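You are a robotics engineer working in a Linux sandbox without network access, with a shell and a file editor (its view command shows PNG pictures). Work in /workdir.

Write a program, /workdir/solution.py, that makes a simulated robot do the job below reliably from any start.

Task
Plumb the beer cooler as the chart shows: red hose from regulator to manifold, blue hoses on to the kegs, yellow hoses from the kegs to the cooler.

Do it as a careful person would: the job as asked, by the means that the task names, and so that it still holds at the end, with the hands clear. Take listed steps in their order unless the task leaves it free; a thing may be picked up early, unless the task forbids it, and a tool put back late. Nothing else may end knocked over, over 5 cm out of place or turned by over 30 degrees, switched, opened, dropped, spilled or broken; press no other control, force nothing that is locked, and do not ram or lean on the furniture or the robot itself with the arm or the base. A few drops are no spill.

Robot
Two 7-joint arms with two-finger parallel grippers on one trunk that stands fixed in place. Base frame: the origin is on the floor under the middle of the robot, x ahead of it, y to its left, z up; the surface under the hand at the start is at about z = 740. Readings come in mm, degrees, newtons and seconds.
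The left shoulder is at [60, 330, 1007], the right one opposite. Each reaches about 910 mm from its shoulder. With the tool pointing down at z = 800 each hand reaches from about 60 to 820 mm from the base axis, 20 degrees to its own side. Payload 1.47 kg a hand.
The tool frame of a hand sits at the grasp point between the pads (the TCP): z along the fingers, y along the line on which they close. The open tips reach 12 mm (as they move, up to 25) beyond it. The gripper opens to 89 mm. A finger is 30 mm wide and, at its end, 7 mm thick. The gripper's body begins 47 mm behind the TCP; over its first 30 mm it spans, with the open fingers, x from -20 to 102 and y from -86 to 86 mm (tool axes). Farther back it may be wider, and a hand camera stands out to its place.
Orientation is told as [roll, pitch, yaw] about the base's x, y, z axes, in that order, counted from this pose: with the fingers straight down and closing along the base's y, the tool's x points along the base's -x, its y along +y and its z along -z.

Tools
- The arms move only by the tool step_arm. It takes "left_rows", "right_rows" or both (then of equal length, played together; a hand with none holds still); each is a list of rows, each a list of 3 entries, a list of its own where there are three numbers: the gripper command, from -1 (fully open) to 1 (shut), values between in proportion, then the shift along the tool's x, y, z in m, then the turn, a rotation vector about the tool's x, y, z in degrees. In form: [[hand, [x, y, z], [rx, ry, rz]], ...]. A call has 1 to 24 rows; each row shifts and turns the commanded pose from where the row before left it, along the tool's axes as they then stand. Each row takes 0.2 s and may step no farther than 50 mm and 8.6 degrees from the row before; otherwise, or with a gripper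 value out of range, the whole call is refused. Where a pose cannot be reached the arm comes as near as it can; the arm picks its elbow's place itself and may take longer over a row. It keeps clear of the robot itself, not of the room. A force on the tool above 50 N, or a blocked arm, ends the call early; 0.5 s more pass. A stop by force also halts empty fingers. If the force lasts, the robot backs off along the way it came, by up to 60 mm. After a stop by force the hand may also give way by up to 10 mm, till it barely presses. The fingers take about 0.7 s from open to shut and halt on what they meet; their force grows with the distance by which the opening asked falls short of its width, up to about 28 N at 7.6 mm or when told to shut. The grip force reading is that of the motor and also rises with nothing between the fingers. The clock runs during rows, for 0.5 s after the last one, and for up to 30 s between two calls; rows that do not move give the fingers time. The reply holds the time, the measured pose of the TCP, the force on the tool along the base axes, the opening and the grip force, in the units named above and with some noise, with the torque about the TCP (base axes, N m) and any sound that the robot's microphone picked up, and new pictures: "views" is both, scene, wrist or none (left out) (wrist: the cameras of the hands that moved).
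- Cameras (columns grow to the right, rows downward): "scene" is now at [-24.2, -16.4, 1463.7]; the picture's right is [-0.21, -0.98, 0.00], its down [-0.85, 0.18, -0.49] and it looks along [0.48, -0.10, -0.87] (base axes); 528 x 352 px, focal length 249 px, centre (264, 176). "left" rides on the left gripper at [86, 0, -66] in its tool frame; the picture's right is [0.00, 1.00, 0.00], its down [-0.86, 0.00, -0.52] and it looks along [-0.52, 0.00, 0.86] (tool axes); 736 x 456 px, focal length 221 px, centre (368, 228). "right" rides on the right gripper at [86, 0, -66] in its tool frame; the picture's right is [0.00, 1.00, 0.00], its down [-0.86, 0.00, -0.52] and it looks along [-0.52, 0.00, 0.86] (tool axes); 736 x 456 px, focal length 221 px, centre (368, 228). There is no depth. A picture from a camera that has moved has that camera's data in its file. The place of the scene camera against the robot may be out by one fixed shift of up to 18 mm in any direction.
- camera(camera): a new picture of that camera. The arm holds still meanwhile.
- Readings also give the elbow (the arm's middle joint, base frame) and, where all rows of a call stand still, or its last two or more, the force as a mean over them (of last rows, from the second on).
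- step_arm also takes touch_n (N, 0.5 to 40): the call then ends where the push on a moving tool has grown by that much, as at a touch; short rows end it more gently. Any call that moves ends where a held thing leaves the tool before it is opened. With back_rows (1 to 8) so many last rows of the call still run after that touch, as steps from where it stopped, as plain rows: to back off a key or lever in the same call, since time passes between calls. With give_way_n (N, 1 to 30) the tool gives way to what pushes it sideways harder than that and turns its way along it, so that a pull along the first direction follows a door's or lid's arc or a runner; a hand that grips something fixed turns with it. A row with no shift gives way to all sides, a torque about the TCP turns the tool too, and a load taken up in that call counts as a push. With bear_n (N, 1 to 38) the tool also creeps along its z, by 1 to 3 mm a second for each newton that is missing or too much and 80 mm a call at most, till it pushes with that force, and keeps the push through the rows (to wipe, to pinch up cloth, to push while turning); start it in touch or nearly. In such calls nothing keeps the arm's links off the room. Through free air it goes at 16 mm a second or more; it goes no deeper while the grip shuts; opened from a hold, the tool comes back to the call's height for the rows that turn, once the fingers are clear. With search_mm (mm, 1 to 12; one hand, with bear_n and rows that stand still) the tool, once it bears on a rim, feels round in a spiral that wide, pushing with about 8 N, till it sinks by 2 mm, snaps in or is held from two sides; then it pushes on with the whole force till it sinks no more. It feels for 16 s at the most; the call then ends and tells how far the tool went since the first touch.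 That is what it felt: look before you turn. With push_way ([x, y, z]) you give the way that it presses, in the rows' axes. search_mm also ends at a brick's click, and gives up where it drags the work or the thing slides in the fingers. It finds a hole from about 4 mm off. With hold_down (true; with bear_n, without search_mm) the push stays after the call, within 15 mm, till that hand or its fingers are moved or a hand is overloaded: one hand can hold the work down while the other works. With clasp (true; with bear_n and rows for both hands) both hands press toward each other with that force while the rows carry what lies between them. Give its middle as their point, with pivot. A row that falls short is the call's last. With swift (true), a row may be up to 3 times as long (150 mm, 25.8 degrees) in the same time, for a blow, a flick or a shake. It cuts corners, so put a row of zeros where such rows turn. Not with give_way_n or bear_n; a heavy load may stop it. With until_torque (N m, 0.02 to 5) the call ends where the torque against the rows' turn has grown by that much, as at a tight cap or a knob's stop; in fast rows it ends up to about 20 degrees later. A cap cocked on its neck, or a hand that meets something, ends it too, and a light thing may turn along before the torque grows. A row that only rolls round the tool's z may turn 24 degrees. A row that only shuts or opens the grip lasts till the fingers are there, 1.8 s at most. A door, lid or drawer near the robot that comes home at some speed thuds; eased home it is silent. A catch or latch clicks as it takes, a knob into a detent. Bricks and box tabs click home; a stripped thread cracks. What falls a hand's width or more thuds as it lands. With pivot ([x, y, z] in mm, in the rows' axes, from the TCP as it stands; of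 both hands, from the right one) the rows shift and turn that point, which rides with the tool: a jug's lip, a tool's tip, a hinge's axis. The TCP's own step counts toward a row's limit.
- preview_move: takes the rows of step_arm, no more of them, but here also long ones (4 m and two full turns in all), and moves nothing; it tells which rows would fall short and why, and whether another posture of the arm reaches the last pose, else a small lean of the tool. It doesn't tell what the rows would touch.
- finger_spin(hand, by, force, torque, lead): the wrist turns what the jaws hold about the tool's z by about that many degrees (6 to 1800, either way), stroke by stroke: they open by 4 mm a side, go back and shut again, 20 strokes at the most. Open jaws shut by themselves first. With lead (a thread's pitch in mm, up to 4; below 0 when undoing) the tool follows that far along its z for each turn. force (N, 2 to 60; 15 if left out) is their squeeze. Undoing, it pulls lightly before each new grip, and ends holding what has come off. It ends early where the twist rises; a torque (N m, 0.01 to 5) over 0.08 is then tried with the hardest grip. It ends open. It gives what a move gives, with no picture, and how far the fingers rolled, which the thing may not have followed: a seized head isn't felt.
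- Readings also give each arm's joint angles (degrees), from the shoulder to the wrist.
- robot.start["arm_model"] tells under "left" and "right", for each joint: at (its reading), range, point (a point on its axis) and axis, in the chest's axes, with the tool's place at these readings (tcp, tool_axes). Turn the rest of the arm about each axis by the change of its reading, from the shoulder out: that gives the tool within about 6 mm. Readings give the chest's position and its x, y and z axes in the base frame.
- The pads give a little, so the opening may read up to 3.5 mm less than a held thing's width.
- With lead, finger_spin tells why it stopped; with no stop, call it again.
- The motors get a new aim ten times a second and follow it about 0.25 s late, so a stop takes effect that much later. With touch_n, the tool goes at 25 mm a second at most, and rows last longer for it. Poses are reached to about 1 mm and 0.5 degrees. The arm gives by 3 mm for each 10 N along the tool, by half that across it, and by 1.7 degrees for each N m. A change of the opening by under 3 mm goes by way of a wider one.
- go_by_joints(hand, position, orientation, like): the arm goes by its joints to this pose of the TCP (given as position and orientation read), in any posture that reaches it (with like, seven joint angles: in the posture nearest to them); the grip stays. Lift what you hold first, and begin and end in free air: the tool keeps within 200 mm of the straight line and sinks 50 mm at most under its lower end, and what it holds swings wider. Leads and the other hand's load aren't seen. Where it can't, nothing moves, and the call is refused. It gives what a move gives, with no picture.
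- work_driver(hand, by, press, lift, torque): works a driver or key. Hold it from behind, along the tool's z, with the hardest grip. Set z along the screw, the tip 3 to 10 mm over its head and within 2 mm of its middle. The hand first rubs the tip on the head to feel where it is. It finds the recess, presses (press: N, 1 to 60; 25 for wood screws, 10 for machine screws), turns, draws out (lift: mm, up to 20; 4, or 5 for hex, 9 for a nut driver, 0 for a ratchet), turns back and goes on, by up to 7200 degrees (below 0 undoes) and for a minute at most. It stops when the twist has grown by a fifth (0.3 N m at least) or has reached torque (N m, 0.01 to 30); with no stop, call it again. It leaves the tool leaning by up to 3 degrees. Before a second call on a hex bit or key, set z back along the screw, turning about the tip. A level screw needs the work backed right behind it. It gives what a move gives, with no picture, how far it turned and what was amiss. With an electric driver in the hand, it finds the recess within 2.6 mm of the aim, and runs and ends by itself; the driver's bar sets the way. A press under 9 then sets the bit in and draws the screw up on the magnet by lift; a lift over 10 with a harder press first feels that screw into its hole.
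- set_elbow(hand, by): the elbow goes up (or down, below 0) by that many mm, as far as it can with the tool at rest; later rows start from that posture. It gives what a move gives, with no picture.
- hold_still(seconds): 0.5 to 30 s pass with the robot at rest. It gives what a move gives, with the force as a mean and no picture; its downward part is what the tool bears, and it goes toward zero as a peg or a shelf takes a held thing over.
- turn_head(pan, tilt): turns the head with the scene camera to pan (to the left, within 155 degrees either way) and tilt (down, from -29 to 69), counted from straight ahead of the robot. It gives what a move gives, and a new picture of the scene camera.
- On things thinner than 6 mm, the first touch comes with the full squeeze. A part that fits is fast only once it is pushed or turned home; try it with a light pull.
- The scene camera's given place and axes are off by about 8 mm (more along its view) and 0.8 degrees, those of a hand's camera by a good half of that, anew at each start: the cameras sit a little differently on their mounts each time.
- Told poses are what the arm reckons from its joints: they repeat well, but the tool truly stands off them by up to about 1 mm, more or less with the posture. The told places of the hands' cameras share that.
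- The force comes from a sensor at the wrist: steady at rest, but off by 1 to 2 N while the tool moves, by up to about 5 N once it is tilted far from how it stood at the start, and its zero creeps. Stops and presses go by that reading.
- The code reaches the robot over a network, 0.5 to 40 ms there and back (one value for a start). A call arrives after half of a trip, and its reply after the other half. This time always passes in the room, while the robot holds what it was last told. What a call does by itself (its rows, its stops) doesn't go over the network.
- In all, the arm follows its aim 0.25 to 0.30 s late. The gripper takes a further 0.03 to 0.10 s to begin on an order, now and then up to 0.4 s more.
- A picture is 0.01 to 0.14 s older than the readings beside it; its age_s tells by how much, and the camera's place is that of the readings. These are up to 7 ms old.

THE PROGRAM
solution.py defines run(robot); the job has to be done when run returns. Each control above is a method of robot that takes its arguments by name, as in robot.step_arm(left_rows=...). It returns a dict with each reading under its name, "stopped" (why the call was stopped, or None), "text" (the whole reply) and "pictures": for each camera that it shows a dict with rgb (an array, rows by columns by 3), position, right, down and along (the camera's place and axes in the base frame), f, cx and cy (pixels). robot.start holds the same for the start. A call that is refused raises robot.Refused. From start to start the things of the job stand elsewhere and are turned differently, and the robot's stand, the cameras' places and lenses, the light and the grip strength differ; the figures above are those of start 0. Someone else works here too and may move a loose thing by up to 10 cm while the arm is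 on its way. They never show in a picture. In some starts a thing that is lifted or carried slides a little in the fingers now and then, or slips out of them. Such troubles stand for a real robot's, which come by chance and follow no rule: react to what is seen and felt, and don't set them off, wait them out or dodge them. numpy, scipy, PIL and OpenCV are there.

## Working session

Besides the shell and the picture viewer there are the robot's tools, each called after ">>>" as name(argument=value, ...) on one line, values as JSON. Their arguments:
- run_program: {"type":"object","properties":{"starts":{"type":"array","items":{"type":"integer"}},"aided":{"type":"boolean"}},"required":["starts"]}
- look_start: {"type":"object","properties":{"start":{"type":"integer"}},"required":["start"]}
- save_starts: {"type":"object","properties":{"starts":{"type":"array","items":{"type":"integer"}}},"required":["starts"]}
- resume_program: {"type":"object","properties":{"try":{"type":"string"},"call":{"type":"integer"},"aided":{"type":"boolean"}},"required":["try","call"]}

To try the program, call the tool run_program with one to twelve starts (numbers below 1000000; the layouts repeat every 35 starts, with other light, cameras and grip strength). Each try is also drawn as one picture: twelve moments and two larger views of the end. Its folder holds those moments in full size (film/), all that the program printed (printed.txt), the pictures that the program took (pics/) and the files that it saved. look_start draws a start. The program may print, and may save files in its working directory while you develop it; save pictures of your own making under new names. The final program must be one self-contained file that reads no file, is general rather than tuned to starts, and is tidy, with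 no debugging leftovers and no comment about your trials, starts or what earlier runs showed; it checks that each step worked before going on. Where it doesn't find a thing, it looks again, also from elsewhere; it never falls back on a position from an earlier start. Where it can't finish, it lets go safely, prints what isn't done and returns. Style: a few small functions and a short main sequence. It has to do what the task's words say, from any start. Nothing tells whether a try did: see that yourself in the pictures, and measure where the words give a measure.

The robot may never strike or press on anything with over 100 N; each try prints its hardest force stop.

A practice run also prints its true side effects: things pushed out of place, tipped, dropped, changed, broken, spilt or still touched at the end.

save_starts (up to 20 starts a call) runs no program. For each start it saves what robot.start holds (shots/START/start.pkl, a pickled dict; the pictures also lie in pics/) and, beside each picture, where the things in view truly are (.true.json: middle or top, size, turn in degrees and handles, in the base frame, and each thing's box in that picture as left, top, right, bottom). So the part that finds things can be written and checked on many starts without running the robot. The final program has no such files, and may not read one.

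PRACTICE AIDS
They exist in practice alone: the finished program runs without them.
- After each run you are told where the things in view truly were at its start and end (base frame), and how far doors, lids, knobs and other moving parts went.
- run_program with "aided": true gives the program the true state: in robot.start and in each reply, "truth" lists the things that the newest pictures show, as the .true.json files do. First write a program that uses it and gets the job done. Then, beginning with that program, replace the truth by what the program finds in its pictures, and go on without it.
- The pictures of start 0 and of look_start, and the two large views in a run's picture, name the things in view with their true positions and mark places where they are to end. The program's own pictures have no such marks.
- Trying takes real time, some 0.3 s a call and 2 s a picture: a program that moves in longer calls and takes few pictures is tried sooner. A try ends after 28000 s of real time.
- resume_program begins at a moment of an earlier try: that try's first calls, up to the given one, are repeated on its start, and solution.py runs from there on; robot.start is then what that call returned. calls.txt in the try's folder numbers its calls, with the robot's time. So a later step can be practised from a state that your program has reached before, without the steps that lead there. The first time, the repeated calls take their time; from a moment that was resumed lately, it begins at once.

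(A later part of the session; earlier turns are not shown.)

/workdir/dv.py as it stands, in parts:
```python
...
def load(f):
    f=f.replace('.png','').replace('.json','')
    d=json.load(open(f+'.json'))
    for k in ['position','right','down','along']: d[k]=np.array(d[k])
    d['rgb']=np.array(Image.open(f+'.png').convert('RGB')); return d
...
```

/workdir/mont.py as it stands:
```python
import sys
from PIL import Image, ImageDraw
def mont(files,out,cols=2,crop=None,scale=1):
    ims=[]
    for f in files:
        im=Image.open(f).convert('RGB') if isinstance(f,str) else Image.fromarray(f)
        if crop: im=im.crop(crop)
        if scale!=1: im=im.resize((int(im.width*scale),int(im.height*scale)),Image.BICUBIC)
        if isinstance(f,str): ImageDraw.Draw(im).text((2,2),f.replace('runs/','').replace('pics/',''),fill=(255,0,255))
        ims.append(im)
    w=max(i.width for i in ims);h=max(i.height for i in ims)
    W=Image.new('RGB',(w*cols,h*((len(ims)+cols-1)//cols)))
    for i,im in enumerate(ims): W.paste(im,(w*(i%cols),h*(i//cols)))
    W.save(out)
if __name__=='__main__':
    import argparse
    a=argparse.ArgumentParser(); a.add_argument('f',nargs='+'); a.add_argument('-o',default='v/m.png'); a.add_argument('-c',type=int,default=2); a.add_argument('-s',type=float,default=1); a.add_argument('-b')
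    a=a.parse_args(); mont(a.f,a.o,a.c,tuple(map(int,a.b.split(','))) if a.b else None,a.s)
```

```bash
cd /workdir && cat p3_hand.py && cat dev.py && cat off.py
```

```text
# ---------------------------------------------------------------- the arms

class Trouble(Exception):
    """A step did not work."""


class Hand:
    """One arm with its gripper and its camera."""

    def __init__(self, robot, side):
        self.robot, self.side, self.sign = robot, side, 1 if side == "left" else -1
        self.frame = self.mount = self.aim = np.eye(4)
        self.opening, self.sounds = 0, ""
        self.read(robot.start)

    def read(self, reply):
        self.pose = self.frame @ tool(reply[self.side + "_position"], reply[self.side + "_orientation"])
        self.gap, self.force = reply[self.side + "_finger_gap"], np.array(reply[self.side + "_wrist_force"])
        self.last_joint, self.stopped = reply[self.side + "_joint angles"][6], reply.get("stopped")
        self.pictures = reply.get("pictures")
        self.sounds += reply.get("heard") or ""
        astray = apart(self.aim, self.pose) > 2 or norm(turn_between(self.aim, self.pose)) > 1
        self.aim = blend(self.aim, self.pose, 1 if self.stopped or astray else .3)

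    def reframe(self, frame, mount):
        self.aim, self.pose = (frame @ inv(self.frame) @ old for old in (self.aim, self.pose))
        self.frame, self.mount = frame, mount

    def rows(self, poses):
        return [[1 - self.opening / 44.5, (place_of(inv(a) @ b) / 1000).tolist(), turn_between(a, b).tolist()]
                for a, b in itertools.pairwise(poses)]

    def play(self, poses, **options):
        rows, self.aim = self.rows([self.aim] + poses), poses[-1]
        self.read(self.robot.step_arm(**{self.side + "_rows": rows}, **options))

    def move(self, *goals, step=45, **options):
        """Goes through the poses on straight lines, or raises Trouble."""
        poses = []
        for a, b in itertools.pairwise((self.aim,) + goals):
            count = int(max(apart(a, b) / step, norm(turn_between(a, b)) / 8)) + 1
            poses += [blend(a, b, (i + 1) / count) for i in range(count)]
        for first in range(0, len(poses), 24):
            self.play(poses[first:first + 24], **options)
            if self.stopped:
                raise Trouble(self.stopped)

    def grip(self, opening):
        self.opening = opening
        self.play([self.aim])

    def from_shoulder(self, at):
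        return (place_of(at) - transform(self.frame, (60, 330 * self.sign, 0)))[:2]

    def azimuth(self, at):
        return bearing(self.from_shoulder(at))

    def stretch(self, at):
        return norm(self.from_shoulder(at))

    def wrist(self, at, near):
        """About what the arm's last joint reads at a tool pose."""
        return wrap(self.sign * (bearing(at[:3, 0]) - self.azimuth(at)), near)

    def way(self, poses, goal, height):
        """Continues the poses up to the height, across and down to the goal, within the wrist's range."""
        up, over = (shifted(end, z=max(0, height - end[2, 3])) for end in (poses[-1], goal))
        wrist = self.last_joint
        for passed in poses:
            wrist = self.wrist(passed, wrist)
        spin = (self.sign * (self.wrist(over, np.clip(wrist / 4, -25, 25)) - wrist)
                + self.azimuth(over) - self.azimuth(up))
        unspun, shares = spun(over, -spin), np.linspace(0, 1, int(abs(spin) / 120) + 2)
        return poses + [spun(blend(up, unspun, share), share * spin) for share in shares] + [goal]

    def travel(self, goal):
        self.move(*self.way([self.aim], goal, SAFE_HEIGHT)[1:])

    def reaches(self, poses):
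        return "fall short" not in self.robot.preview_move(**{self.side + "_rows": self.rows(poses)})["text"]

    def picture(self):
        self.play([self.aim], views="wrist")
        return self.pictures[self.side]

    def look(self):
        return View(self.picture(), self.frame, self.mount, self.gap)

    def park(self):
        """Goes out of the other arm's way, with the elbow outward."""
        place, turn = [290, 480 * self.sign, 1030], [0, 0, 180]
        if apart(self.pose, self.frame @ tool(place)) > 10:
            self.opening = 0
            self.travel(self.frame @ tool(place, turn))
            with suppress(self.robot.Refused):
                self.read(self.robot.go_by_joints(hand=self.side, position=place, orientation=turn,
                                                  like=[54, -79, -43, 136, -46, 112, 24]))


# ================= dev wrapper (not in the final file)
import pickle as _pk, time as _tm, traceback as _tb
np.set_printoptions(precision=2, suppress=True, linewidth=200)
_LOG = open('log.txt', 'w'); _S = {'n': 0, 't': 0, 'truth': None, 'k': 0}
def _f(x):
    if isinstance(x, np.ndarray) and x.shape == (4, 4) and np.allclose(x[3], [0, 0, 0, 1]):
        m = x @ np.diag([-1, 1, -1, 1]) if x[2, 2] < 0 else x
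        return '<%.1f %.1f %.1f|%.1f %.1f %.1f>' % (*x[:3, 3], *Rotation.from_matrix(m[:3, :3]).as_euler('xyz', degrees=True))
    if isinstance(x, np.ndarray): return str(x.round(2).tolist()) if x.size <= 40 else 'array%s' % (x.shape,)
    if isinstance(x, (list, tuple, set)): return '[' + ' '.join(_f(i) for i in x) + ']'
    if isinstance(x, Hand): return x.side
    if isinstance(x, Camera): return 'V%s' % x.picture.get('n')
    if isinstance(x, dict): return 'pic' if 'rgb' in x else '{' + ' '.join(f'{k}:{_f(v)}' for k, v in x.items()) + '}'
    if isinstance(x, (float, np.floating)): return '%.2f' % x
    return str(x)
def note(*a): print(' '.join(_f(x) for x in a), file=_LOG, flush=True)
class _Robot:
    def __init__(s, r): s.r = r; s.start = r.start; s.Refused = r.Refused
    def __getattr__(s, name):
        def call(**k):
            _S['n'] += 1
            try: r = getattr(s.r, name)(**k)
            except s.r.Refused as e: note('   #%d' % _S['n'], name, 'REFUSED', e); raise
            side = k.get('hand') or ('left' if 'left_rows' in k else 'right'); rows = k.get(side + '_rows', [])
            for p in (r.get('pictures') or {}).values(): p['n'] = _S['n']; p['gap'] = r.get(side + '_finger_gap'); p['truth'] = r.get('truth')
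            if r.get('pictures'): _S['truth'] = r.get('truth')
            _S['t'] = r.get('time', _S['t'])
            if name == 'preview_move': note('   #%d' % _S['n'], 'preview', side, r['text'][:230])
            elif side + '_position' in r:
                note('   #%d' % _S['n'], 't%.0f' % _S['t'], side[0].upper(), name if name != 'step_arm' else len(rows), *[f'{a}' for a in k if a in ('touch_n', 'bear_n', 'search_mm', 'views')],
                     _S.get('frame', np.eye(4)) @ tool(r[side + '_position'], r[side + '_orientation']), 'F', np.array(r[side + '_wrist_force']), 'gap', str(r[side + '_finger_gap']),
                     'J', np.array(r[side + '_joint angles'])[[0, 2, 6]].astype(int), *(['HEARD', r['heard']] if r.get('heard') else []), *(['STOP', r['stopped'][:110]] if r.get('stopped') else []),
                     *[v for a, v in r.items() if a.startswith('the ')], *(['SHORT'] if 'short' in r['text'] else []))
            return r
        return call
def _trace(name):
    g = globals()[name]
    def w(*a, **k):
        t = _tm.process_time()
        if name == 'shift_plug': note('==', a[0], a[1].colour, a[2].job.socket, 'INSERT' if a[3] else 'DRAG', *a[2][1:], 'merit', a[2].job.merit)
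        if name == 'lay_down': note('lay_down')
        try: r = g(*a, **k)
        except Trouble as e:
            if name == 'plug_in': note('!! TROUBLE', e)
            raise
        if name == 'fit_rig':
            _pk.dump((a, r), open('cal.pkl', 'wb'))
            if r is not None: _S['frame'] = r[0]; note('rig', inv(r[0]), r[1])
        elif name == 'find_plugs':
            note('SURVEY', a[1], a[0])
            tr = {tuple(t['centre']) for v in a[0] for t in v.picture['truth'] or [] if t['name'] == a[1] + ' hose plug'}
            T = transform(_S['frame'], np.array(list(tr)).reshape(-1, 3))
            for p in r: note(' plug', a[1], p, 'mis', misfit(a[0], a[1], [p])[0], *(['err', transform(p, (2, 0, 0)) - T[norm(T - transform(p, (2, 0, 0)), axis=1).argmin()]] if tr else []))
            for q in T:
                if all(norm(q - place_of(p)) > 8 for p in r): note(' MISSED', q)
        elif name == 'plan': note(name, 'cpu %.1f' % (_tm.process_time() - t))
        return r
    globals()[name] = w
for _n in 'fit_rig find_plugs plan shift_plug lay_down'.split():
    if _n in globals(): _trace(_n)
_look = Hand.look; _VIEWS = []
def _look2(s):
    v = _look(s); _VIEWS.append(dict({k: x for k, x in v.picture.items() if k != 'rgb'}, side=s.side, frame=s.frame, mount=s.mount)); return v
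Hand.look = _look2
_run = run
def run(robot):
    try: _run(_Robot(robot))
    except Exception: note(_tb.format_exc()); print(_tb.format_exc()[-600:])
    _pk.dump(_VIEWS, open('views.pkl', 'wb'))
import sys,time,pickle,json,glob,os
from PIL import Image
from mont import mont
exec(open('/workdir/p1_base.py').read()+open('/workdir/p2_vision.py').read())
np.set_printoptions(precision=2,suppress=True,linewidth=170)
def pics(run):
    out=pickle.load(open(f'runs/{run}/views.pkl','rb'))
    files=sorted(glob.glob(f'runs/{run}/pics/*.json')); files=[f for f in files if 'true' not in f]
    pos={f:json.load(open(f))['position'] for f in files}; files.sort(key=lambda f:int(os.path.basename(f).split('_')[0]))
    res={}; i=3
    for p in out:
        for j in range(i,len(files)):
            if norm(np.array(pos[files[j]])-p['position'])<.11: res[p['n']]=dict(p,file=files[j][:-4]+'png'); i=j+1; break
    return res
def view(p,frame=None,mount=None):
    p=dict(p,rgb=np.array(Image.open(p['file']).convert('RGB')))
    return View(p,p['frame'] if frame is None else frame,p['mount'] if mount is None else mount,p['gap'])
if __name__=='__main__':
    P=pics(sys.argv[1]); mont([P[int(n)]['file'] for n in sys.argv[2:]],'v/m.png')
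import re
def surveys(runs):
    for run in runs:
        P=pics(run); last=None
        for k,t in enumerate(open(f'runs/{run}/log.txt').read().split('SURVEY')[1:]):
            col=t.split()[0]; ps=[P[int(n)] for n in re.findall(r'V(\d+)',t.split('\n')[0])]
            T=[];pairs=set()
            for p in ps:
                cur=[]
                for x in p['truth'] or []:
                    if x['name']==col+' hose plug':
                        c=transform(p['frame'],x['centre']); i=next((i for i,q in enumerate(T) if norm(q-c)<6),None)
                        if i is None: T.append(c); i=len(T)-1
                        cur.append(i)
                if len(cur)==len(sockets_of(col)): pairs={frozenset(cur[i:i+2]) for i in range(0,len(cur),2)}
            key=np.array(T).sum(0); rep=rep+1 if last is not None and norm(key-last)<6 else 0; last=key
            if rep<2: yield run,k,col,ps,np.array(T).reshape(-1,3),pairs
```

```bash
cd /workdir && cat p4_act.py
```

```text
# ---------------------------------------------------------------- looking round

def locate_equipment(hands):
    """Finds the equipment and the cameras' mounting errors, and gives both to the hands."""
    shots, rig = [], None
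    for index, hand in enumerate(hands):
        hands[1 - index].park()
        hand.park()
        hand.travel(tool((330, 100 * hand.sign, 1020)))
        shots.append((index, hand.picture()))
        rig = rough_rig([picture for _, picture in shots[:1] + shots[-1:]])
        if rig is None:
            raise Trouble("the equipment is not in sight")
        for x, y, z, roll, pitch, yaw in ((-110, 80, 190, 0, -25, 0), (-120, 60, 240, 0, -20, -20),
                                          (-130, 160, 160, 25, -25, 10), (-130, 260, 160, 0, -15, 20),
                                          (-140, 200, 160, 0, -15, 50), (-140, 130, 180, 0, 0, 100)):
            hand.move(pose(rig[:3], (0, 0, rig[3])) @ tool((x, y * hand.sign, z), (roll * hand.sign, pitch, yaw * hand.sign)))
            shots.append((index, hand.picture()))
        hand.move(shifted(hand.aim, z=100))
    fit = fit_rig(shots, rig)
    if fit is None:
        raise Trouble("the sockets are not all in sight")
    for hand, mount in zip(hands, fit[1]):
        hand.reframe(fit[0], mount)


def take_hand(hands, hand):
    for other in hands:
        if other is not hand:
            other.park()
    return hand


class Scene:
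    """What four pictures from above show of the hoses of one colour."""

    def __init__(self, hands, colour, snapped, offset):
        x, y = np.add((-140, {"red": 180, "blue": 90, "yellow": -230}[colour]), offset)
        hand = take_hand(hands, hands[colour == "yellow"])
        self.colour, self.views, hand.opening = colour, [], 0
        for ahead, aside in ((70, 80), (-55, 130), (-55, -60), (70, -130)):
            hand.travel(tool((x + ahead, y + aside * hand.sign, SAFE_HEIGHT), (0, 0, 180)))
            self.views.append(hand.look())
        clouds = {name: hose_cloud(self.views, name) for name in CHART}
        self.hoses = np.vstack(list(clouds.values()))
        self.seated = [socket for socket in sockets_of(colour) if socket in snapped and self.holds(socket)]
        self.loose = [plug for plug in find_plugs(self.views, colour, clouds[colour])
                      if not any(overlap(plug, home_pose(socket)) for socket in self.seated)]
        self.solids = [*FIXTURES.values()] + [
            (*transform(home_pose(socket), [(TAIL, 0, 0), (0, 0, 0)]), BARREL_RADIUS)
            for socket in snapped if socket in self.seated or socket not in sockets_of(colour)]

    def holds(self, socket):
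        """Whether a plug is seen to sit home in the socket."""
        plug = fit_plug(self.views, self.colour, home_pose(socket), spread=(5, .5, .2, 1, 1))
        note(' holds', socket, inv(home_pose(socket)) @ plug, misfit(self.views, self.colour, [plug], excess=0))
        return (misfit(self.views, self.colour, [plug], excess=0)[0] < .4
                and home_pose(socket)[0, 3] - plug[0, 3] < 3.5)

    def pairs(self):
        """Which ends belong to one hose: (end, other end, path), an end being a socket or a loose plug."""
        count = len(sockets_of(self.colour))
        ends = (self.seated + self.loose + [None] * count)[:count]
        poses = ([home_pose(socket) for socket in self.seated] + self.loose)[:count]
        ways = {(i, j): way for i, plug in enumerate(poses)
                for j, way in enumerate(trace_hose(self.views, self.colour, plug, poses)[1])}
        cost = {pair: min(50, ways[pair][0], ways[pair[::-1]][0]) for pair in ways}
        best = min(pairings(list(range(count))), key=lambda pairs: sum(cost.get(pair, 50) for pair in pairs))
        note(' costs', {p: round(w[0]) for p, w in ways.items() if p[0] != p[1]}, best)
        return [(ends[i], ends[j], ways.get((i, j), (0, None))[1]) for pair in best for i, j in (pair, pair[::-1])]

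    def jobs(self):
        """The loose plugs with the sockets that they may go into next, and the merit of that choice."""
        free = [socket for socket in sockets_of(self.colour) if not {socket, PARTNER[socket]} & {*self.seated}]
        firsts, seconds = [], []
        for end, other, path in self.pairs():
            if isinstance(end, np.ndarray) and isinstance(other, str):
                seconds += [Job(end, PARTNER[other], 0)] * (PARTNER[other] not in self.seated)
            elif isinstance(end, np.ndarray):
                firsts += [Job(end, socket, 2 * bend_side(path) * np.sign(SOCKETS[socket][1] - SOCKETS[PARTNER[socket]][1]))
                           for socket in free if SOCKETS[socket][2] <= SOCKETS[PARTNER[socket]][2]]
        return firsts or seconds

    def clear_of_solids(self, at, opening):
        points = np.vstack([lattice(solid, 7) for solid in gripper_solids(opening)])
        return distance_to(self.solids, transform(at, points)).min() > 2

    def room(self, grasp):
        """The distance from the gripper to other hoses: those beside the grasp and those above it."""
        own = [((TAIL - 10, 0, 0), (BARREL_FRONT + 8, 0, 0), grasp.width / 2 + 2)]
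        others = self.hoses[distance_to(own, transform(inv(grasp.target), self.hoses[:, :3])) > 0]
        local = transform(inv(grasp.target @ grasp.hold), others[:, :3])
        room = distance_to(gripper_solids(grasp.opening), local) - others[:, 3]
        low = local[:, 2] > -5
        return room[low].min(initial=20), room[~low].min(initial=20)


def pairings(items):
    if not items:
        yield []
    for other in items[1:]:
        for rest in pairings([item for item in items[1:] if item != other]):
            yield [(items[0], other)] + rest


def bend_side(path):
    """1 if the hose bends to the left, -1 if to the right. Plugged in against its bend, it curls."""
    return 0 if path is None else np.sign(np.cross(path, np.roll(path, -1, 0))[:, 2].sum())


# ---------------------------------------------------------------- choosing a grasp

Job = namedtuple("Job", "plug socket merit")
Grasp = namedtuple("Grasp", "job target width hold opening")


def plug_grasps(job):
    return [Grasp(job, job.plug, 2 * BARREL_RADIUS, pose((-6, 0, 0), (0, lean, 0)) @ tool((0, 0, height), (0, 0, flip)), opening)
            for lean, height in ((0, 18.5), (-15, 21.5)) for flip in (180, 0) for opening in (28, 22)]


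def hose_grasps(scene, job):
    path = trace_hose(scene.views, scene.colour, job.plug, [])[0]
    spots = [upright(np.maximum(path[i], (-np.inf, -np.inf, 7)), (path[i - 2] - path[i + 2]) * (1, 1, 0))
             for i in range(4, len(path) - 2, 2) if abs(path[i - 2, 2] - path[i + 2, 2]) < 12]
    return [Grasp(job, spot, 2 * HOSE_RADIUS, tool((0, 0, 18.5), (0, 0, flip)), 20)
            for spot in spots for flip in (180, 0)]


def ranked(scene, grasps, misses):
    """The grasps that have room, the best first."""
    scored = []
    for grasp in grasps:
        at, (low, high) = grasp.target @ grasp.hold, scene.room(grasp)
        low -= 4 * sum(apart(miss, grasp.target) < 10 for miss in misses)
        score = (min(low, 4) + min(high, 15) / 8 + grasp.opening / 8 + grasp.job.merit - grasp.hold[0, 0] / 2
                 - 8 * abs(grasp.hold[2, 0]) - apart(grasp.target, grasp.job.plug) / 30)
        if low > -1 and all(scene.clear_of_solids(where, grasp.opening) for where in (at, at @ HOVER)):
            scored.append((score, grasp))
            if grasp.width > 10: note('  option', grasp.job.socket, at, grasp.opening, low, high, score)
    return [grasp for _, grasp in sorted(scored, key=lambda entry: -entry[0])]


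HOVER = pose((-15, 0, -70))


def carry_way(hand, scene, poses, goal):
    """Continues the poses from a grasp to the goal, round the equipment and over the hoses."""
    in_socket = any(norm(place_of(poses[-1]) - np.add(place, (-25, 0, 18))) < 15 for place in SOCKETS.values())
    free = shifted(poses[-1], x=-25 * in_socket)
    lifted = shifted(free, z=35)
    back, front = (shifted(end, x=min(0, -115 - end[0, 3])) for end in (lifted, goal))
    line = cKDTree(np.linspace(back[:2, 3], front[:2, 3], 20))
    top = scene.hoses[line.query(scene.hoses[:, :2])[0] < 50, 2].max(initial=0)
    return hand.way(poses + [free, lifted, back], front, top + 45) + [goal]


def before(socket, hold):
    return shifted(home_pose(socket) @ hold, x=-45, z=35)


def free_spot(scene, grasp):
    """The tool pose from which the held hose is let down so that its plug lies in the open."""
    middle = (SOCKETS[grasp.job.socket][1] + SOCKETS[PARTNER[grasp.job.socket]][1]) / 2
    spots = np.mgrid[-230:-119:10, -120:121:10].reshape(2, -1).T + (0, middle)
    shifts = spots - grasp.job.plug[:2, 3]
    tree, grips = cKDTree(scene.hoses[:, :2]), grasp.target[:2, 3] + shifts
    score = (tree.query(spots)[0].clip(0, 40) + tree.query(grips)[0].clip(0, 20) - abs(norm(shifts, axis=1) - 80) / 5
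             - (abs(grips[:, 0] + 180) - 80).clip(0) + RANDOM.normal(size=len(spots)))
    return shifted(grasp.target @ grasp.hold, *shifts[score.argmax()], 45 - grasp.target[2, 3])


def able_hand(hands, scene, grasp, goals):
    """A hand that can make the grasp and go on through the goals, or None."""
    stops = [grasp.target @ grasp.hold, *goals]
    for hand in sorted(hands, key=lambda hand: max(map(hand.stretch, stops))):
        if all(180 < hand.stretch(stop) < 700 for stop in stops):
            poses = take_hand(hands, hand).way([hand.aim], stops[0], SAFE_HEIGHT)
            if hand.reaches(carry_way(hand, scene, poses, goals[0]) + goals[1:]):
                return hand
    return None


def plan(hands, scene, misses):
    """The next hand, grasp and goal: before the socket if that can be done, else a free spot."""
    jobs = scene.jobs()
    grasps = [grasp for job in jobs for grasp in plug_grasps(job)]
    for grasp in ranked(scene, grasps, misses):
        home = home_pose(grasp.job.socket) @ grasp.hold
        goals = [before(grasp.job.socket, grasp.hold), shifted(home, x=-25), home]
        if all(scene.clear_of_solids(goal, 28) for goal in goals) and (hand := able_hand(hands, scene, grasp, goals)):
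            return hand, grasp, True
    for grasp in ranked(scene, grasps + [grasp for job in jobs for grasp in hose_grasps(scene, job)], misses):
        if hand := able_hand(hands, scene, grasp, [free_spot(scene, grasp)]):
            return hand, grasp, False
    raise Trouble("no plug can be taken")


# ---------------------------------------------------------------- handling a plug

def sight(hand, scene, plug):
    """The plug's pose by a close look, which also tells whether it has been moved."""
    views, others = [hand.look()], beside(plug, scene.loose)
    seen = fit_plug(views, scene.colour, plug, others, spread=(10, 10, .2, 1, 30))
    note('close', misfit(views, scene.colour, [seen], others), misfit(views, scene.colour, [seen], excess=0), 'moved', inv(plug) @ seen)
    if misfit(views, scene.colour, [seen], excess=0)[0] > .35 or apart(seen, plug) > 8:
        raise Trouble("the plug is no longer there")
    return seen if misfit(views, scene.colour, [seen], others)[0] < .25 else plug


def lower(hand, goal):
    """Feels its way down to the goal and tells how far from it the hand ended."""
    with suppress(Trouble):
        hand.move(goal, step=4, touch_n=6)
    return apart(hand.pose, goal)


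def pick(hand, scene, grasp):
    hand.opening = 0
    hand.travel(grasp.target @ grasp.hold @ HOVER)
    at = (sight(hand, scene, grasp.target) if grasp.target is grasp.job.plug else grasp.target) @ grasp.hold
    hand.move(at @ pose((0, 0, -26)), touch_n=10)
    hand.grip(grasp.opening)
    if lower(hand, at) > 3.5:
        raise Trouble("something is under the fingers")
    hand.grip(0)
    check_held(hand, grasp)


def check_held(hand, grasp):
    if not grasp.width - 4 < hand.gap < grasp.width + 2:
        raise Trouble("the fingers do not hold it")


def push(hand, poses, **options):
    hand.play(poses, bear_n=20, push_way=hand.aim[0, :3].tolist(), **options)


def insert(hand, colour, grasp):
    """Pushes the held plug into its socket until it snaps, rocking it if it sticks."""
    check_held(hand, grasp)
    view, mouth = hand.look(), SOCKETS[grasp.job.socket]
    plug = fit_plug([view], colour, view.tool @ inv(grasp.hold), spread=(5, .3, 1, 2, .3))
    note('in hand', misfit([view], colour, [plug]), grasp.hold @ inv(view.tool) @ plug)
    home = home_pose(grasp.job.socket) @ inv(plug) @ view.tool
    hand.move(turned(shifted(home, x=BARREL_FRONT - TIP - 5), (0, -2, 0), mouth), touch_n=10)
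    hand.sounds = ""
    push(hand, [hand.aim] * 4, search_mm=6)
    for turn in ((0, -5, 0), (0, 0, 4), (0, 10, 0)):
        if "snap" not in hand.sounds:
            note('wiggle', turn, inv(home) @ hand.pose)
            push(hand, [turned(hand.aim, np.multiply(turn, np.sin(phase)), mouth)
                        for phase in np.linspace(0, 2 * np.pi, 17)])
    note('depth', place_of(hand.pose) - place_of(home))
    if "snap" not in hand.sounds:
        hand.move(shifted(hand.aim, x=-40), step=10)
        raise Trouble("the plug did not snap in")


def let_go(hand, opening):
    hand.grip(opening)
    hand.move(hand.aim @ pose((0, 0, -40)), step=15)


def carry(hand, scene, goal):
    hand.move(*carry_way(hand, scene, [hand.aim], goal)[1:], step=25)


def lay_down(hand, scene, grasp):
    carry(hand, scene, free_spot(scene, grasp))
    lower(hand, shifted(hand.aim, z=-36))


def shift_plug(hand, scene, grasp, into_socket):
    """Takes the plug to its socket or to a free spot. The hand ends empty whatever happens."""
    try:
        pick(hand, scene, grasp)
        if not into_socket:
            return lay_down(hand, scene, grasp)
        try:
            carry(hand, scene, before(grasp.job.socket, grasp.hold))
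            insert(hand, scene.colour, grasp)
        except Trouble:
            if hand.gap > 2:
                lay_down(hand, scene, grasp)
            raise
    finally:
        let_go(hand, max(grasp.opening, hand.gap + 4))


def connect(hands, colour, snapped):
    """Plugs in what is missing of one colour and returns the sockets that are still empty."""
    misses, offset = [], (0, 0)
    for _ in range(3 * len(sockets_of(colour))):
        scene = Scene(hands, colour, snapped, offset)
        if len(scene.seated) == len(sockets_of(colour)):
            break
        offset = RANDOM.uniform((-15, -70), (15, 70))
        try:
            hand, grasp, into_socket = plan(hands, scene, misses)
            misses.append(grasp.target)
            shift_plug(hand, scene, grasp, into_socket)
            if into_socket:
                snapped.add(grasp.job.socket)
            misses, offset = [], (0, 0)
        except Trouble as trouble:
            note("!! TROUBLE", colour, trouble)
            print(f"{colour} hose: {trouble}"[:60])
    return [socket for socket in sockets_of(colour) if socket not in scene.seated]


RANDOM = np.random.default_rng(0)


def run(robot):
    hands, snapped, empty = [Hand(robot, "left"), Hand(robot, "right")], set(), {}
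    locate_equipment(hands)
    for colour in list(CHART):
        empty[colour] = connect(hands, colour, snapped)
    for hand in hands:
        hand.park()
    print("not done:", sum(empty.values(), []))
```

```bash
cd /workdir; cat t_det.py; cat story.py; cat seg.py; ls runs
```

```text
from off import *
from multiprocessing import Pool
cv2.setNumThreads(1)
def one(a):
    run,k,col,ps,T,pairs=a
    vs=[view(p) for p in ps]; plugs=find_plugs(vs,col,hose_cloud(vs,col)); out=[]; good=[]
    for p in plugs:
        e=transform(inv(p),T)-(2,0,0); e=e[norm(e,axis=1).argmin()]; m=misfit(vs,col,[p],beside(p,plugs))[0]
        if norm(e)>3.3 and p[2,3]<35 or norm(e)>6: out.append(f"{'FALSE' if norm(e)>9 else 'off'} {place_of(p).round()} m{m:.2f} e{e.round()}")
        else: good.append(m)
    for q in T:
        if q[2]<35 and all(norm(q-place_of(p))>9 for p in plugs): out.append(f'MISS {q.round()}')
    if out: print(run,k,col,*out,flush=True)
    return good
G=sum(Pool(2).map(one,list(surveys([os.path.basename(d) for a in sys.argv[1:] for d in sorted(glob.glob('runs/'+a+'*'))]))),[])
print(len(G),np.quantile(G,[.5,.9,.97,1]))
from off import *
import re
def top(v,x0=-400,x1=100,y0=-560,y1=520,s=.5,z=5):
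    g=np.mgrid[x1:x0:-1/s,y1:y0:-1/s]; pts=np.stack([g[0],g[1],0*g[0]+z],-1)
    return cv2.remap(v.picture['rgb'],v.pixels(pts).astype(np.float32),None,cv2.INTER_LINEAR)
if __name__=='__main__':
    run=sys.argv[1]; P=pics(run); L=open(f'runs/{run}/log.txt').read().split('SURVEY')[1:]
    sel=[int(a) for a in sys.argv[2:]] or range(len(L)); ims=[]; s=.55 if len(sel)>9 else .75 if len(sel)>4 else 1.1
    for k in sel:
        t=L[k]; ns=[int(n) for n in re.findall(r'V(\d+)',t.split('\n')[0])]
        if not sys.argv[2:] and k and '\n==' not in L[k-1] and '\n==' not in t and t.split()[0]==L[k-1].split()[0]: continue
        y1=80 if 'yellow' in t[:10] else 440
        im=top(view(P[ns[0]]),y1=y1,y0=y1-660,s=s).copy(); px=lambda x,y:(int((y1-y)*s),int((100-x)*s))
        m=re.search(r'\n== (\w+) \w+ (.*?) (INSERT|DRAG) <(\S+) (\S+)',t); lab=f'{k} #{ns[0]}'
        if m: cv2.circle(im,px(float(m[4]),float(m[5])),int(20*s),(0,255,0),1); lab+=f' {m[1][0]} {m[2]} {m[3]}'
        cv2.putText(im,lab,(2,12),0,.42,(255,0,255),1); m=re.search(r'TROUBLE \w+ (.*)',t)
        if m: cv2.putText(im,m[1][:40],(2,im.shape[0]-5),0,.42,(255,255,0),1)
        ims.append(im)
    mont(ims,'v/m.png',4 if s<.6 else 3 if s<1 else 2)
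import sys
L=open(f'/workdir/runs/{sys.argv[1]}/log.txt').read().split('SURVEY')[1:]
for k in sys.argv[2:]:
    brief=k.endswith('b'); n=0
    for l in ('SURVEY '+k+L[int(k.rstrip('b'))]).split('\n'):
        if l.startswith('  option'):
            n+=1
            if n>3: continue
        if 'preview' in l and 'fall short' in l:
            n+=1
            if n>40: continue
        if brief and l.startswith('   #') and 'STOP' not in l and 'short' not in l.lower(): continue
        if l.startswith('   #') and ('views' in l and 'gap 0' in l or ' 25' in l[20:50] and '180' in l.replace('179','180') and 'STOP' not in l): continue
        print(l.replace('the force on the tool changed by as much as was asked','touch').replace('stopped in ','').replace('; the commanded pose now lie','')[:210])
003_start0
004_start0
004_start12
004_start18
004_start19
004_start25
004_start28
004_start4
004_start9
005_start0
006_start0
007_start0
008_start0
008_start12
009_start0
009_start12
009_start18
009_start19
009_start4
009_start9
010_start0
```

```bash
cd /workdir && ls runs/009_start0 | head; ls shots/0 shots/0/pics; python3 - <<'E'
from mont import mont
import inspect
print(inspect.getsource(mont))
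E
```

```text
cal.pkl
calls.txt
film
film.png
log.txt
pics
printed.txt
solution.py
views.pkl
shots/0:
pics
start.pkl

shots/0/pics:
000_left.json
000_left.png
000_left.true.json
000_right.json
000_right.png
000_right.true.json
000_scene.json
000_scene.png
000_scene.true.json
def mont(files,out,cols=2,crop=None,scale=1):
    ims=[]
    for f in files:
        im=Image.open(f).convert('RGB') if isinstance(f,str) else Image.fromarray(f)
        if crop: im=im.crop(crop)
        if scale!=1: im=im.resize((int(im.width*scale),int(im.height*scale)),Image.BICUBIC)
        if isinstance(f,str): ImageDraw.Draw(im).text((2,2),f.replace('runs/','').replace('pics/',''),fill=(255,0,255))
        ims.append(im)
    w=max(i.width for i in ims);h=max(i.height for i in ims)
    W=Image.new('RGB',(w*cols,h*((len(ims)+cols-1)//cols)))
    for i,im in enumerate(ims): W.paste(im,(w*(i%cols),h*(i//cols)))
    W.save(out)
```

View /workdir/start0/pics/000_scene.png

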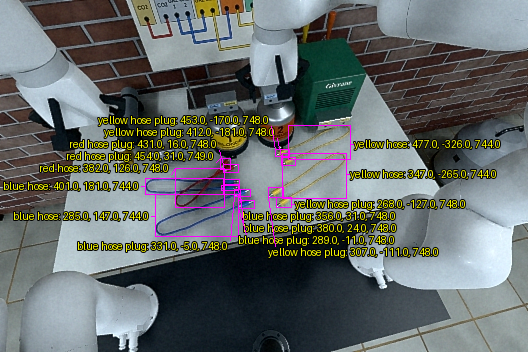

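```bash
cd /workdir && python3 story.py 009_start0
```

```text
(no output)
```

View /workdir/v/m.png

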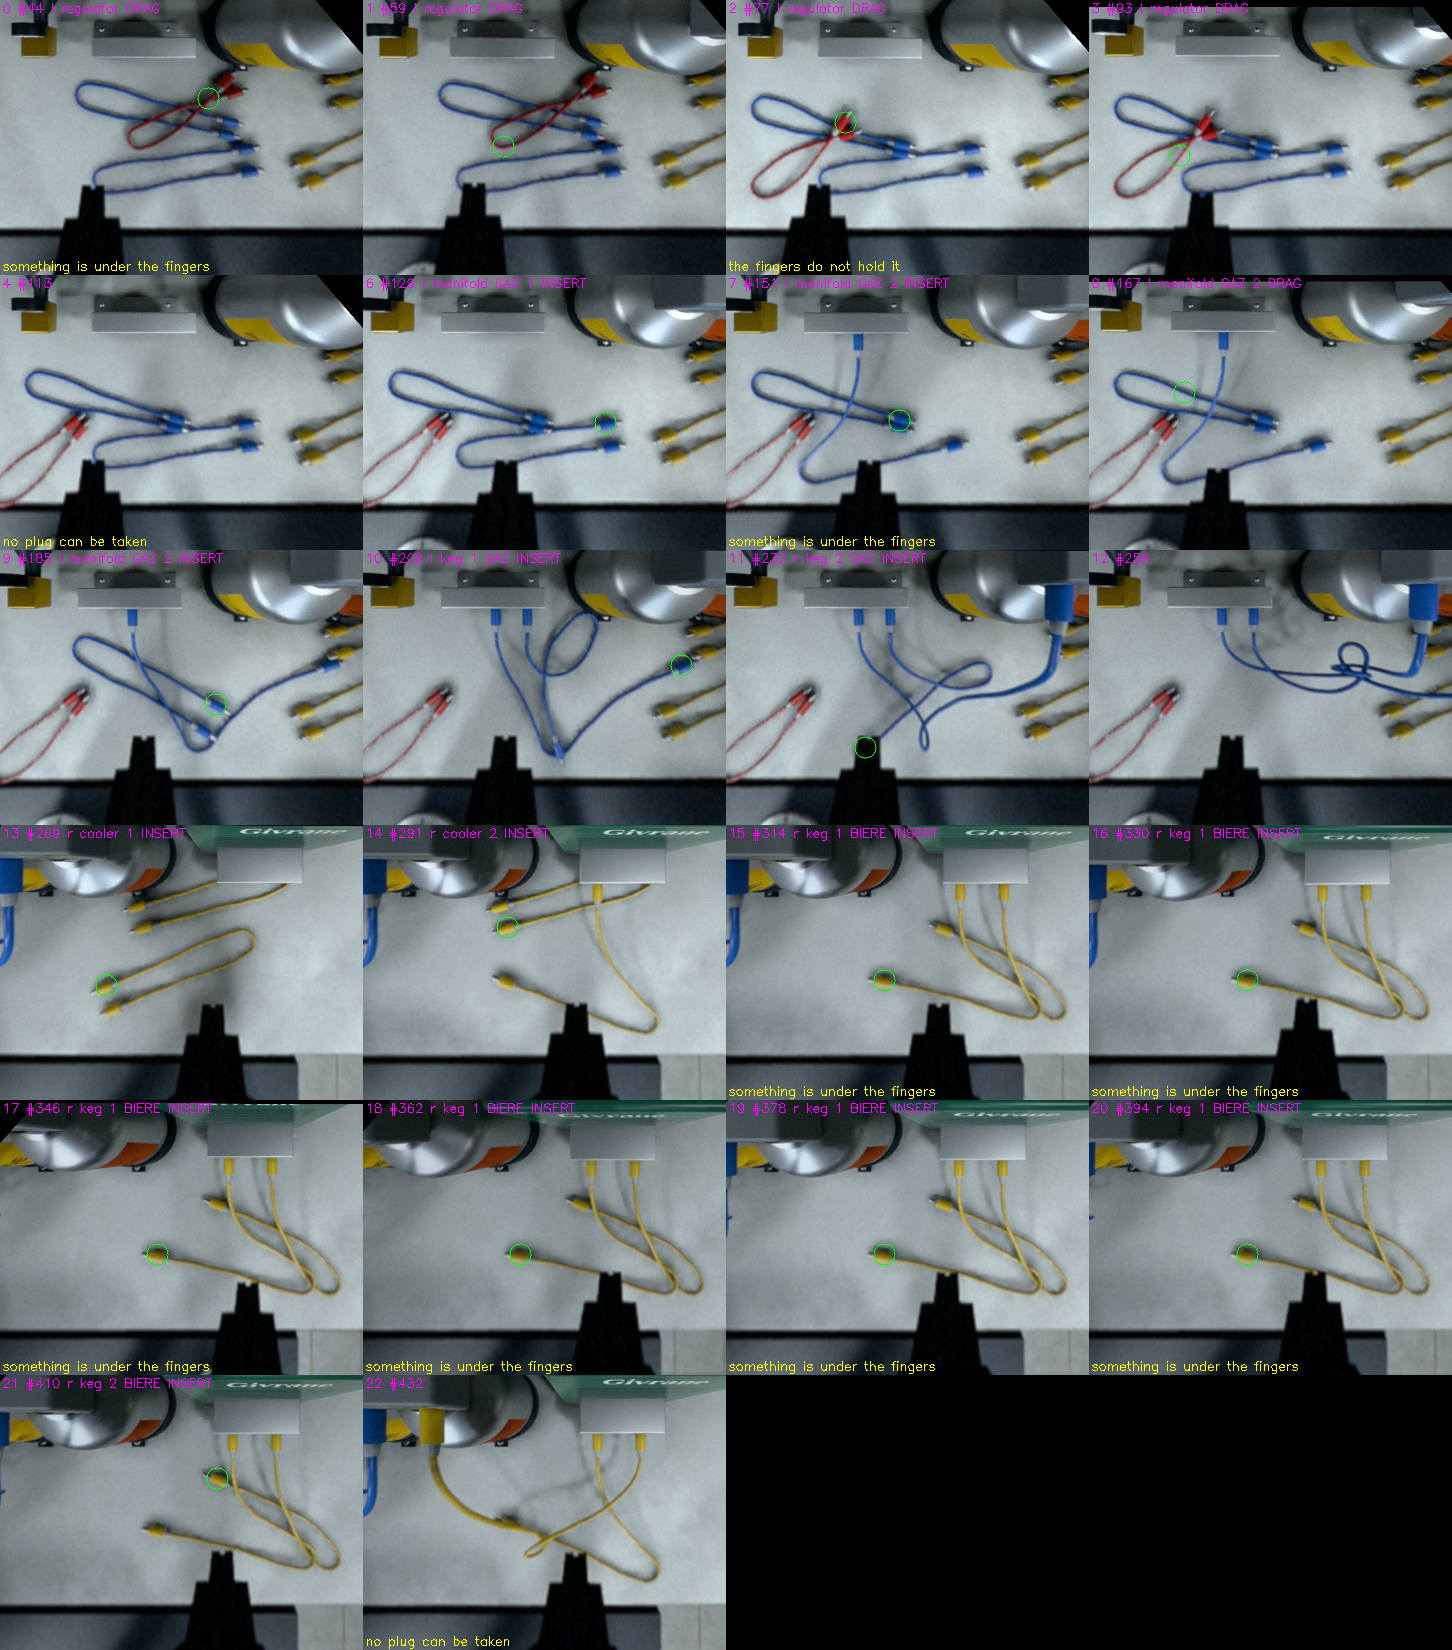

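```bash
cd /workdir && python3 - <<'E'
import json,glob,numpy as np,cv2
from mont import mont
d=json.load(open('shots/0/pics/000_scene.true.json'))
print(type(d)); print(d if isinstance(d,dict) and len(str(d))<600 else str(d)[:900])
E
ls runs/004_start0 runs/004_start0/pics | head -30; ls v | head -50
```

```text
<class 'dict'>
{'time_s': 0.0, 'things': [{'name': 'red hose', 'centre': [382.0, 126.0, 748.0], 'corners': [[352.0, 207.0, 746.0], [329.0, 193.0, 743.0], [424.0, 40.0, 748.0], [437.0, 48.0, 752.0]], 'top_z': 753.0, 'box': [175, 168, 224, 207]}, {'name': 'red hose plug', 'centre': [454.0, 31.0, 749.0], 'size': [16.0, 16.0, 53.0], 'yaw': -87.0, 'tilt': 83, 'foot_top_z': [737.0, 761.0], 'box': [220, 158, 230, 169]}, {'name': 'red hose plug', 'centre': [431.0, 16.0, 748.0], 'size': [16.0, 16.0, 53.0], 'yaw': -159.0, 'tilt': 89, 'foot_top_z': [739.0, 757.0], 'box': [223, 164, 238, 172]}, {'name': 'blue hose', 'centre': [401.0, 181.0, 744.0], 'corners': [[412.0, 298.0, 743.0], [361.0, 55.0, 748.0], [386.0, 48.0, 748.0], [444.0, 292.0, 743.0]], 'top_z': 748.0, 'box': [145, 178, 223, 194]}, {'name': 'blue hose plug', 'centre': [356.0, 31.0, 748.0], 'size': [16.0, 16.0, 53.0], 'yaw': 90.0, 'tilt': 90, 'foot_top
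runs/004_start0:
calls.txt
film
film.png
log.pkl
pics
printed.txt
solution.py

runs/004_start0/pics:
000_left.json
000_left.png
000_right.json
000_right.png
000_scene.json
000_scene.png
003_left.json
003_left.png
006_left.json
006_left.png
008_left.json
008_left.png
010_left.json
010_left.png
013_left.json
013_left.png
015_left.json
015_left.png
017_left.json
017_left.png
a.png
b.png
m.png
m2.png
sc0.png
sc1.png
sc2.png
sc3.png
```

```bash
cd /workdir && cat > lay.py <<'E'
import json,glob,numpy as np,cv2
from mont import mont
ims=[]; s=.28
COL={'red':(220,0,0),'blue':(0,60,255),'yellow':(200,160,0)}
for k in range(35):
    th={}
    for f in glob.glob(f'shots/{k}/pics/*.true.json'):
        for t in json.load(open(f))['things']: th[(t['name'],tuple(t['centre']))]=t
    im=np.full((int(560*s),int(1050*s),3),235,np.uint8); px=lambda p:(int((500-p[1])*s),int((680-p[0])*s))
    P={c:[] for c in COL}
    for (n,c),t in th.items():
        col=COL.get(n.split()[0],(0,0,0))
        if 'corners' in t: cv2.polylines(im,[np.array([px(p) for p in t['corners']])],True,col,1)
        else:
            cv2.circle(im,px(c),2,col,-1)
            if 'plug' in n: P[n.split()[0]].append(c)
    A=np.array(sum(P.values(),[])); D=np.linalg.norm(A[:,None]-A,axis=2)+999*np.eye(len(A))
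    cv2.putText(im,f'{k} n{len(A)} {np.sort(D[np.triu_indices(len(A),1)])[:3].round()}',(2,12),0,.4,(255,0,255),1); cv2.rectangle(im,(0,0),(im.shape[1],im.shape[0]),(0,0,0))
    ims.append(im)
print({n for n,c in th})
mont(ims,'v/m.png',5)
E
python3 lay.py
```

```text
{'blue hose plug', 'red hose plug', 'blue hose', 'yellow hose plug', 'red hose', 'yellow hose'}
```

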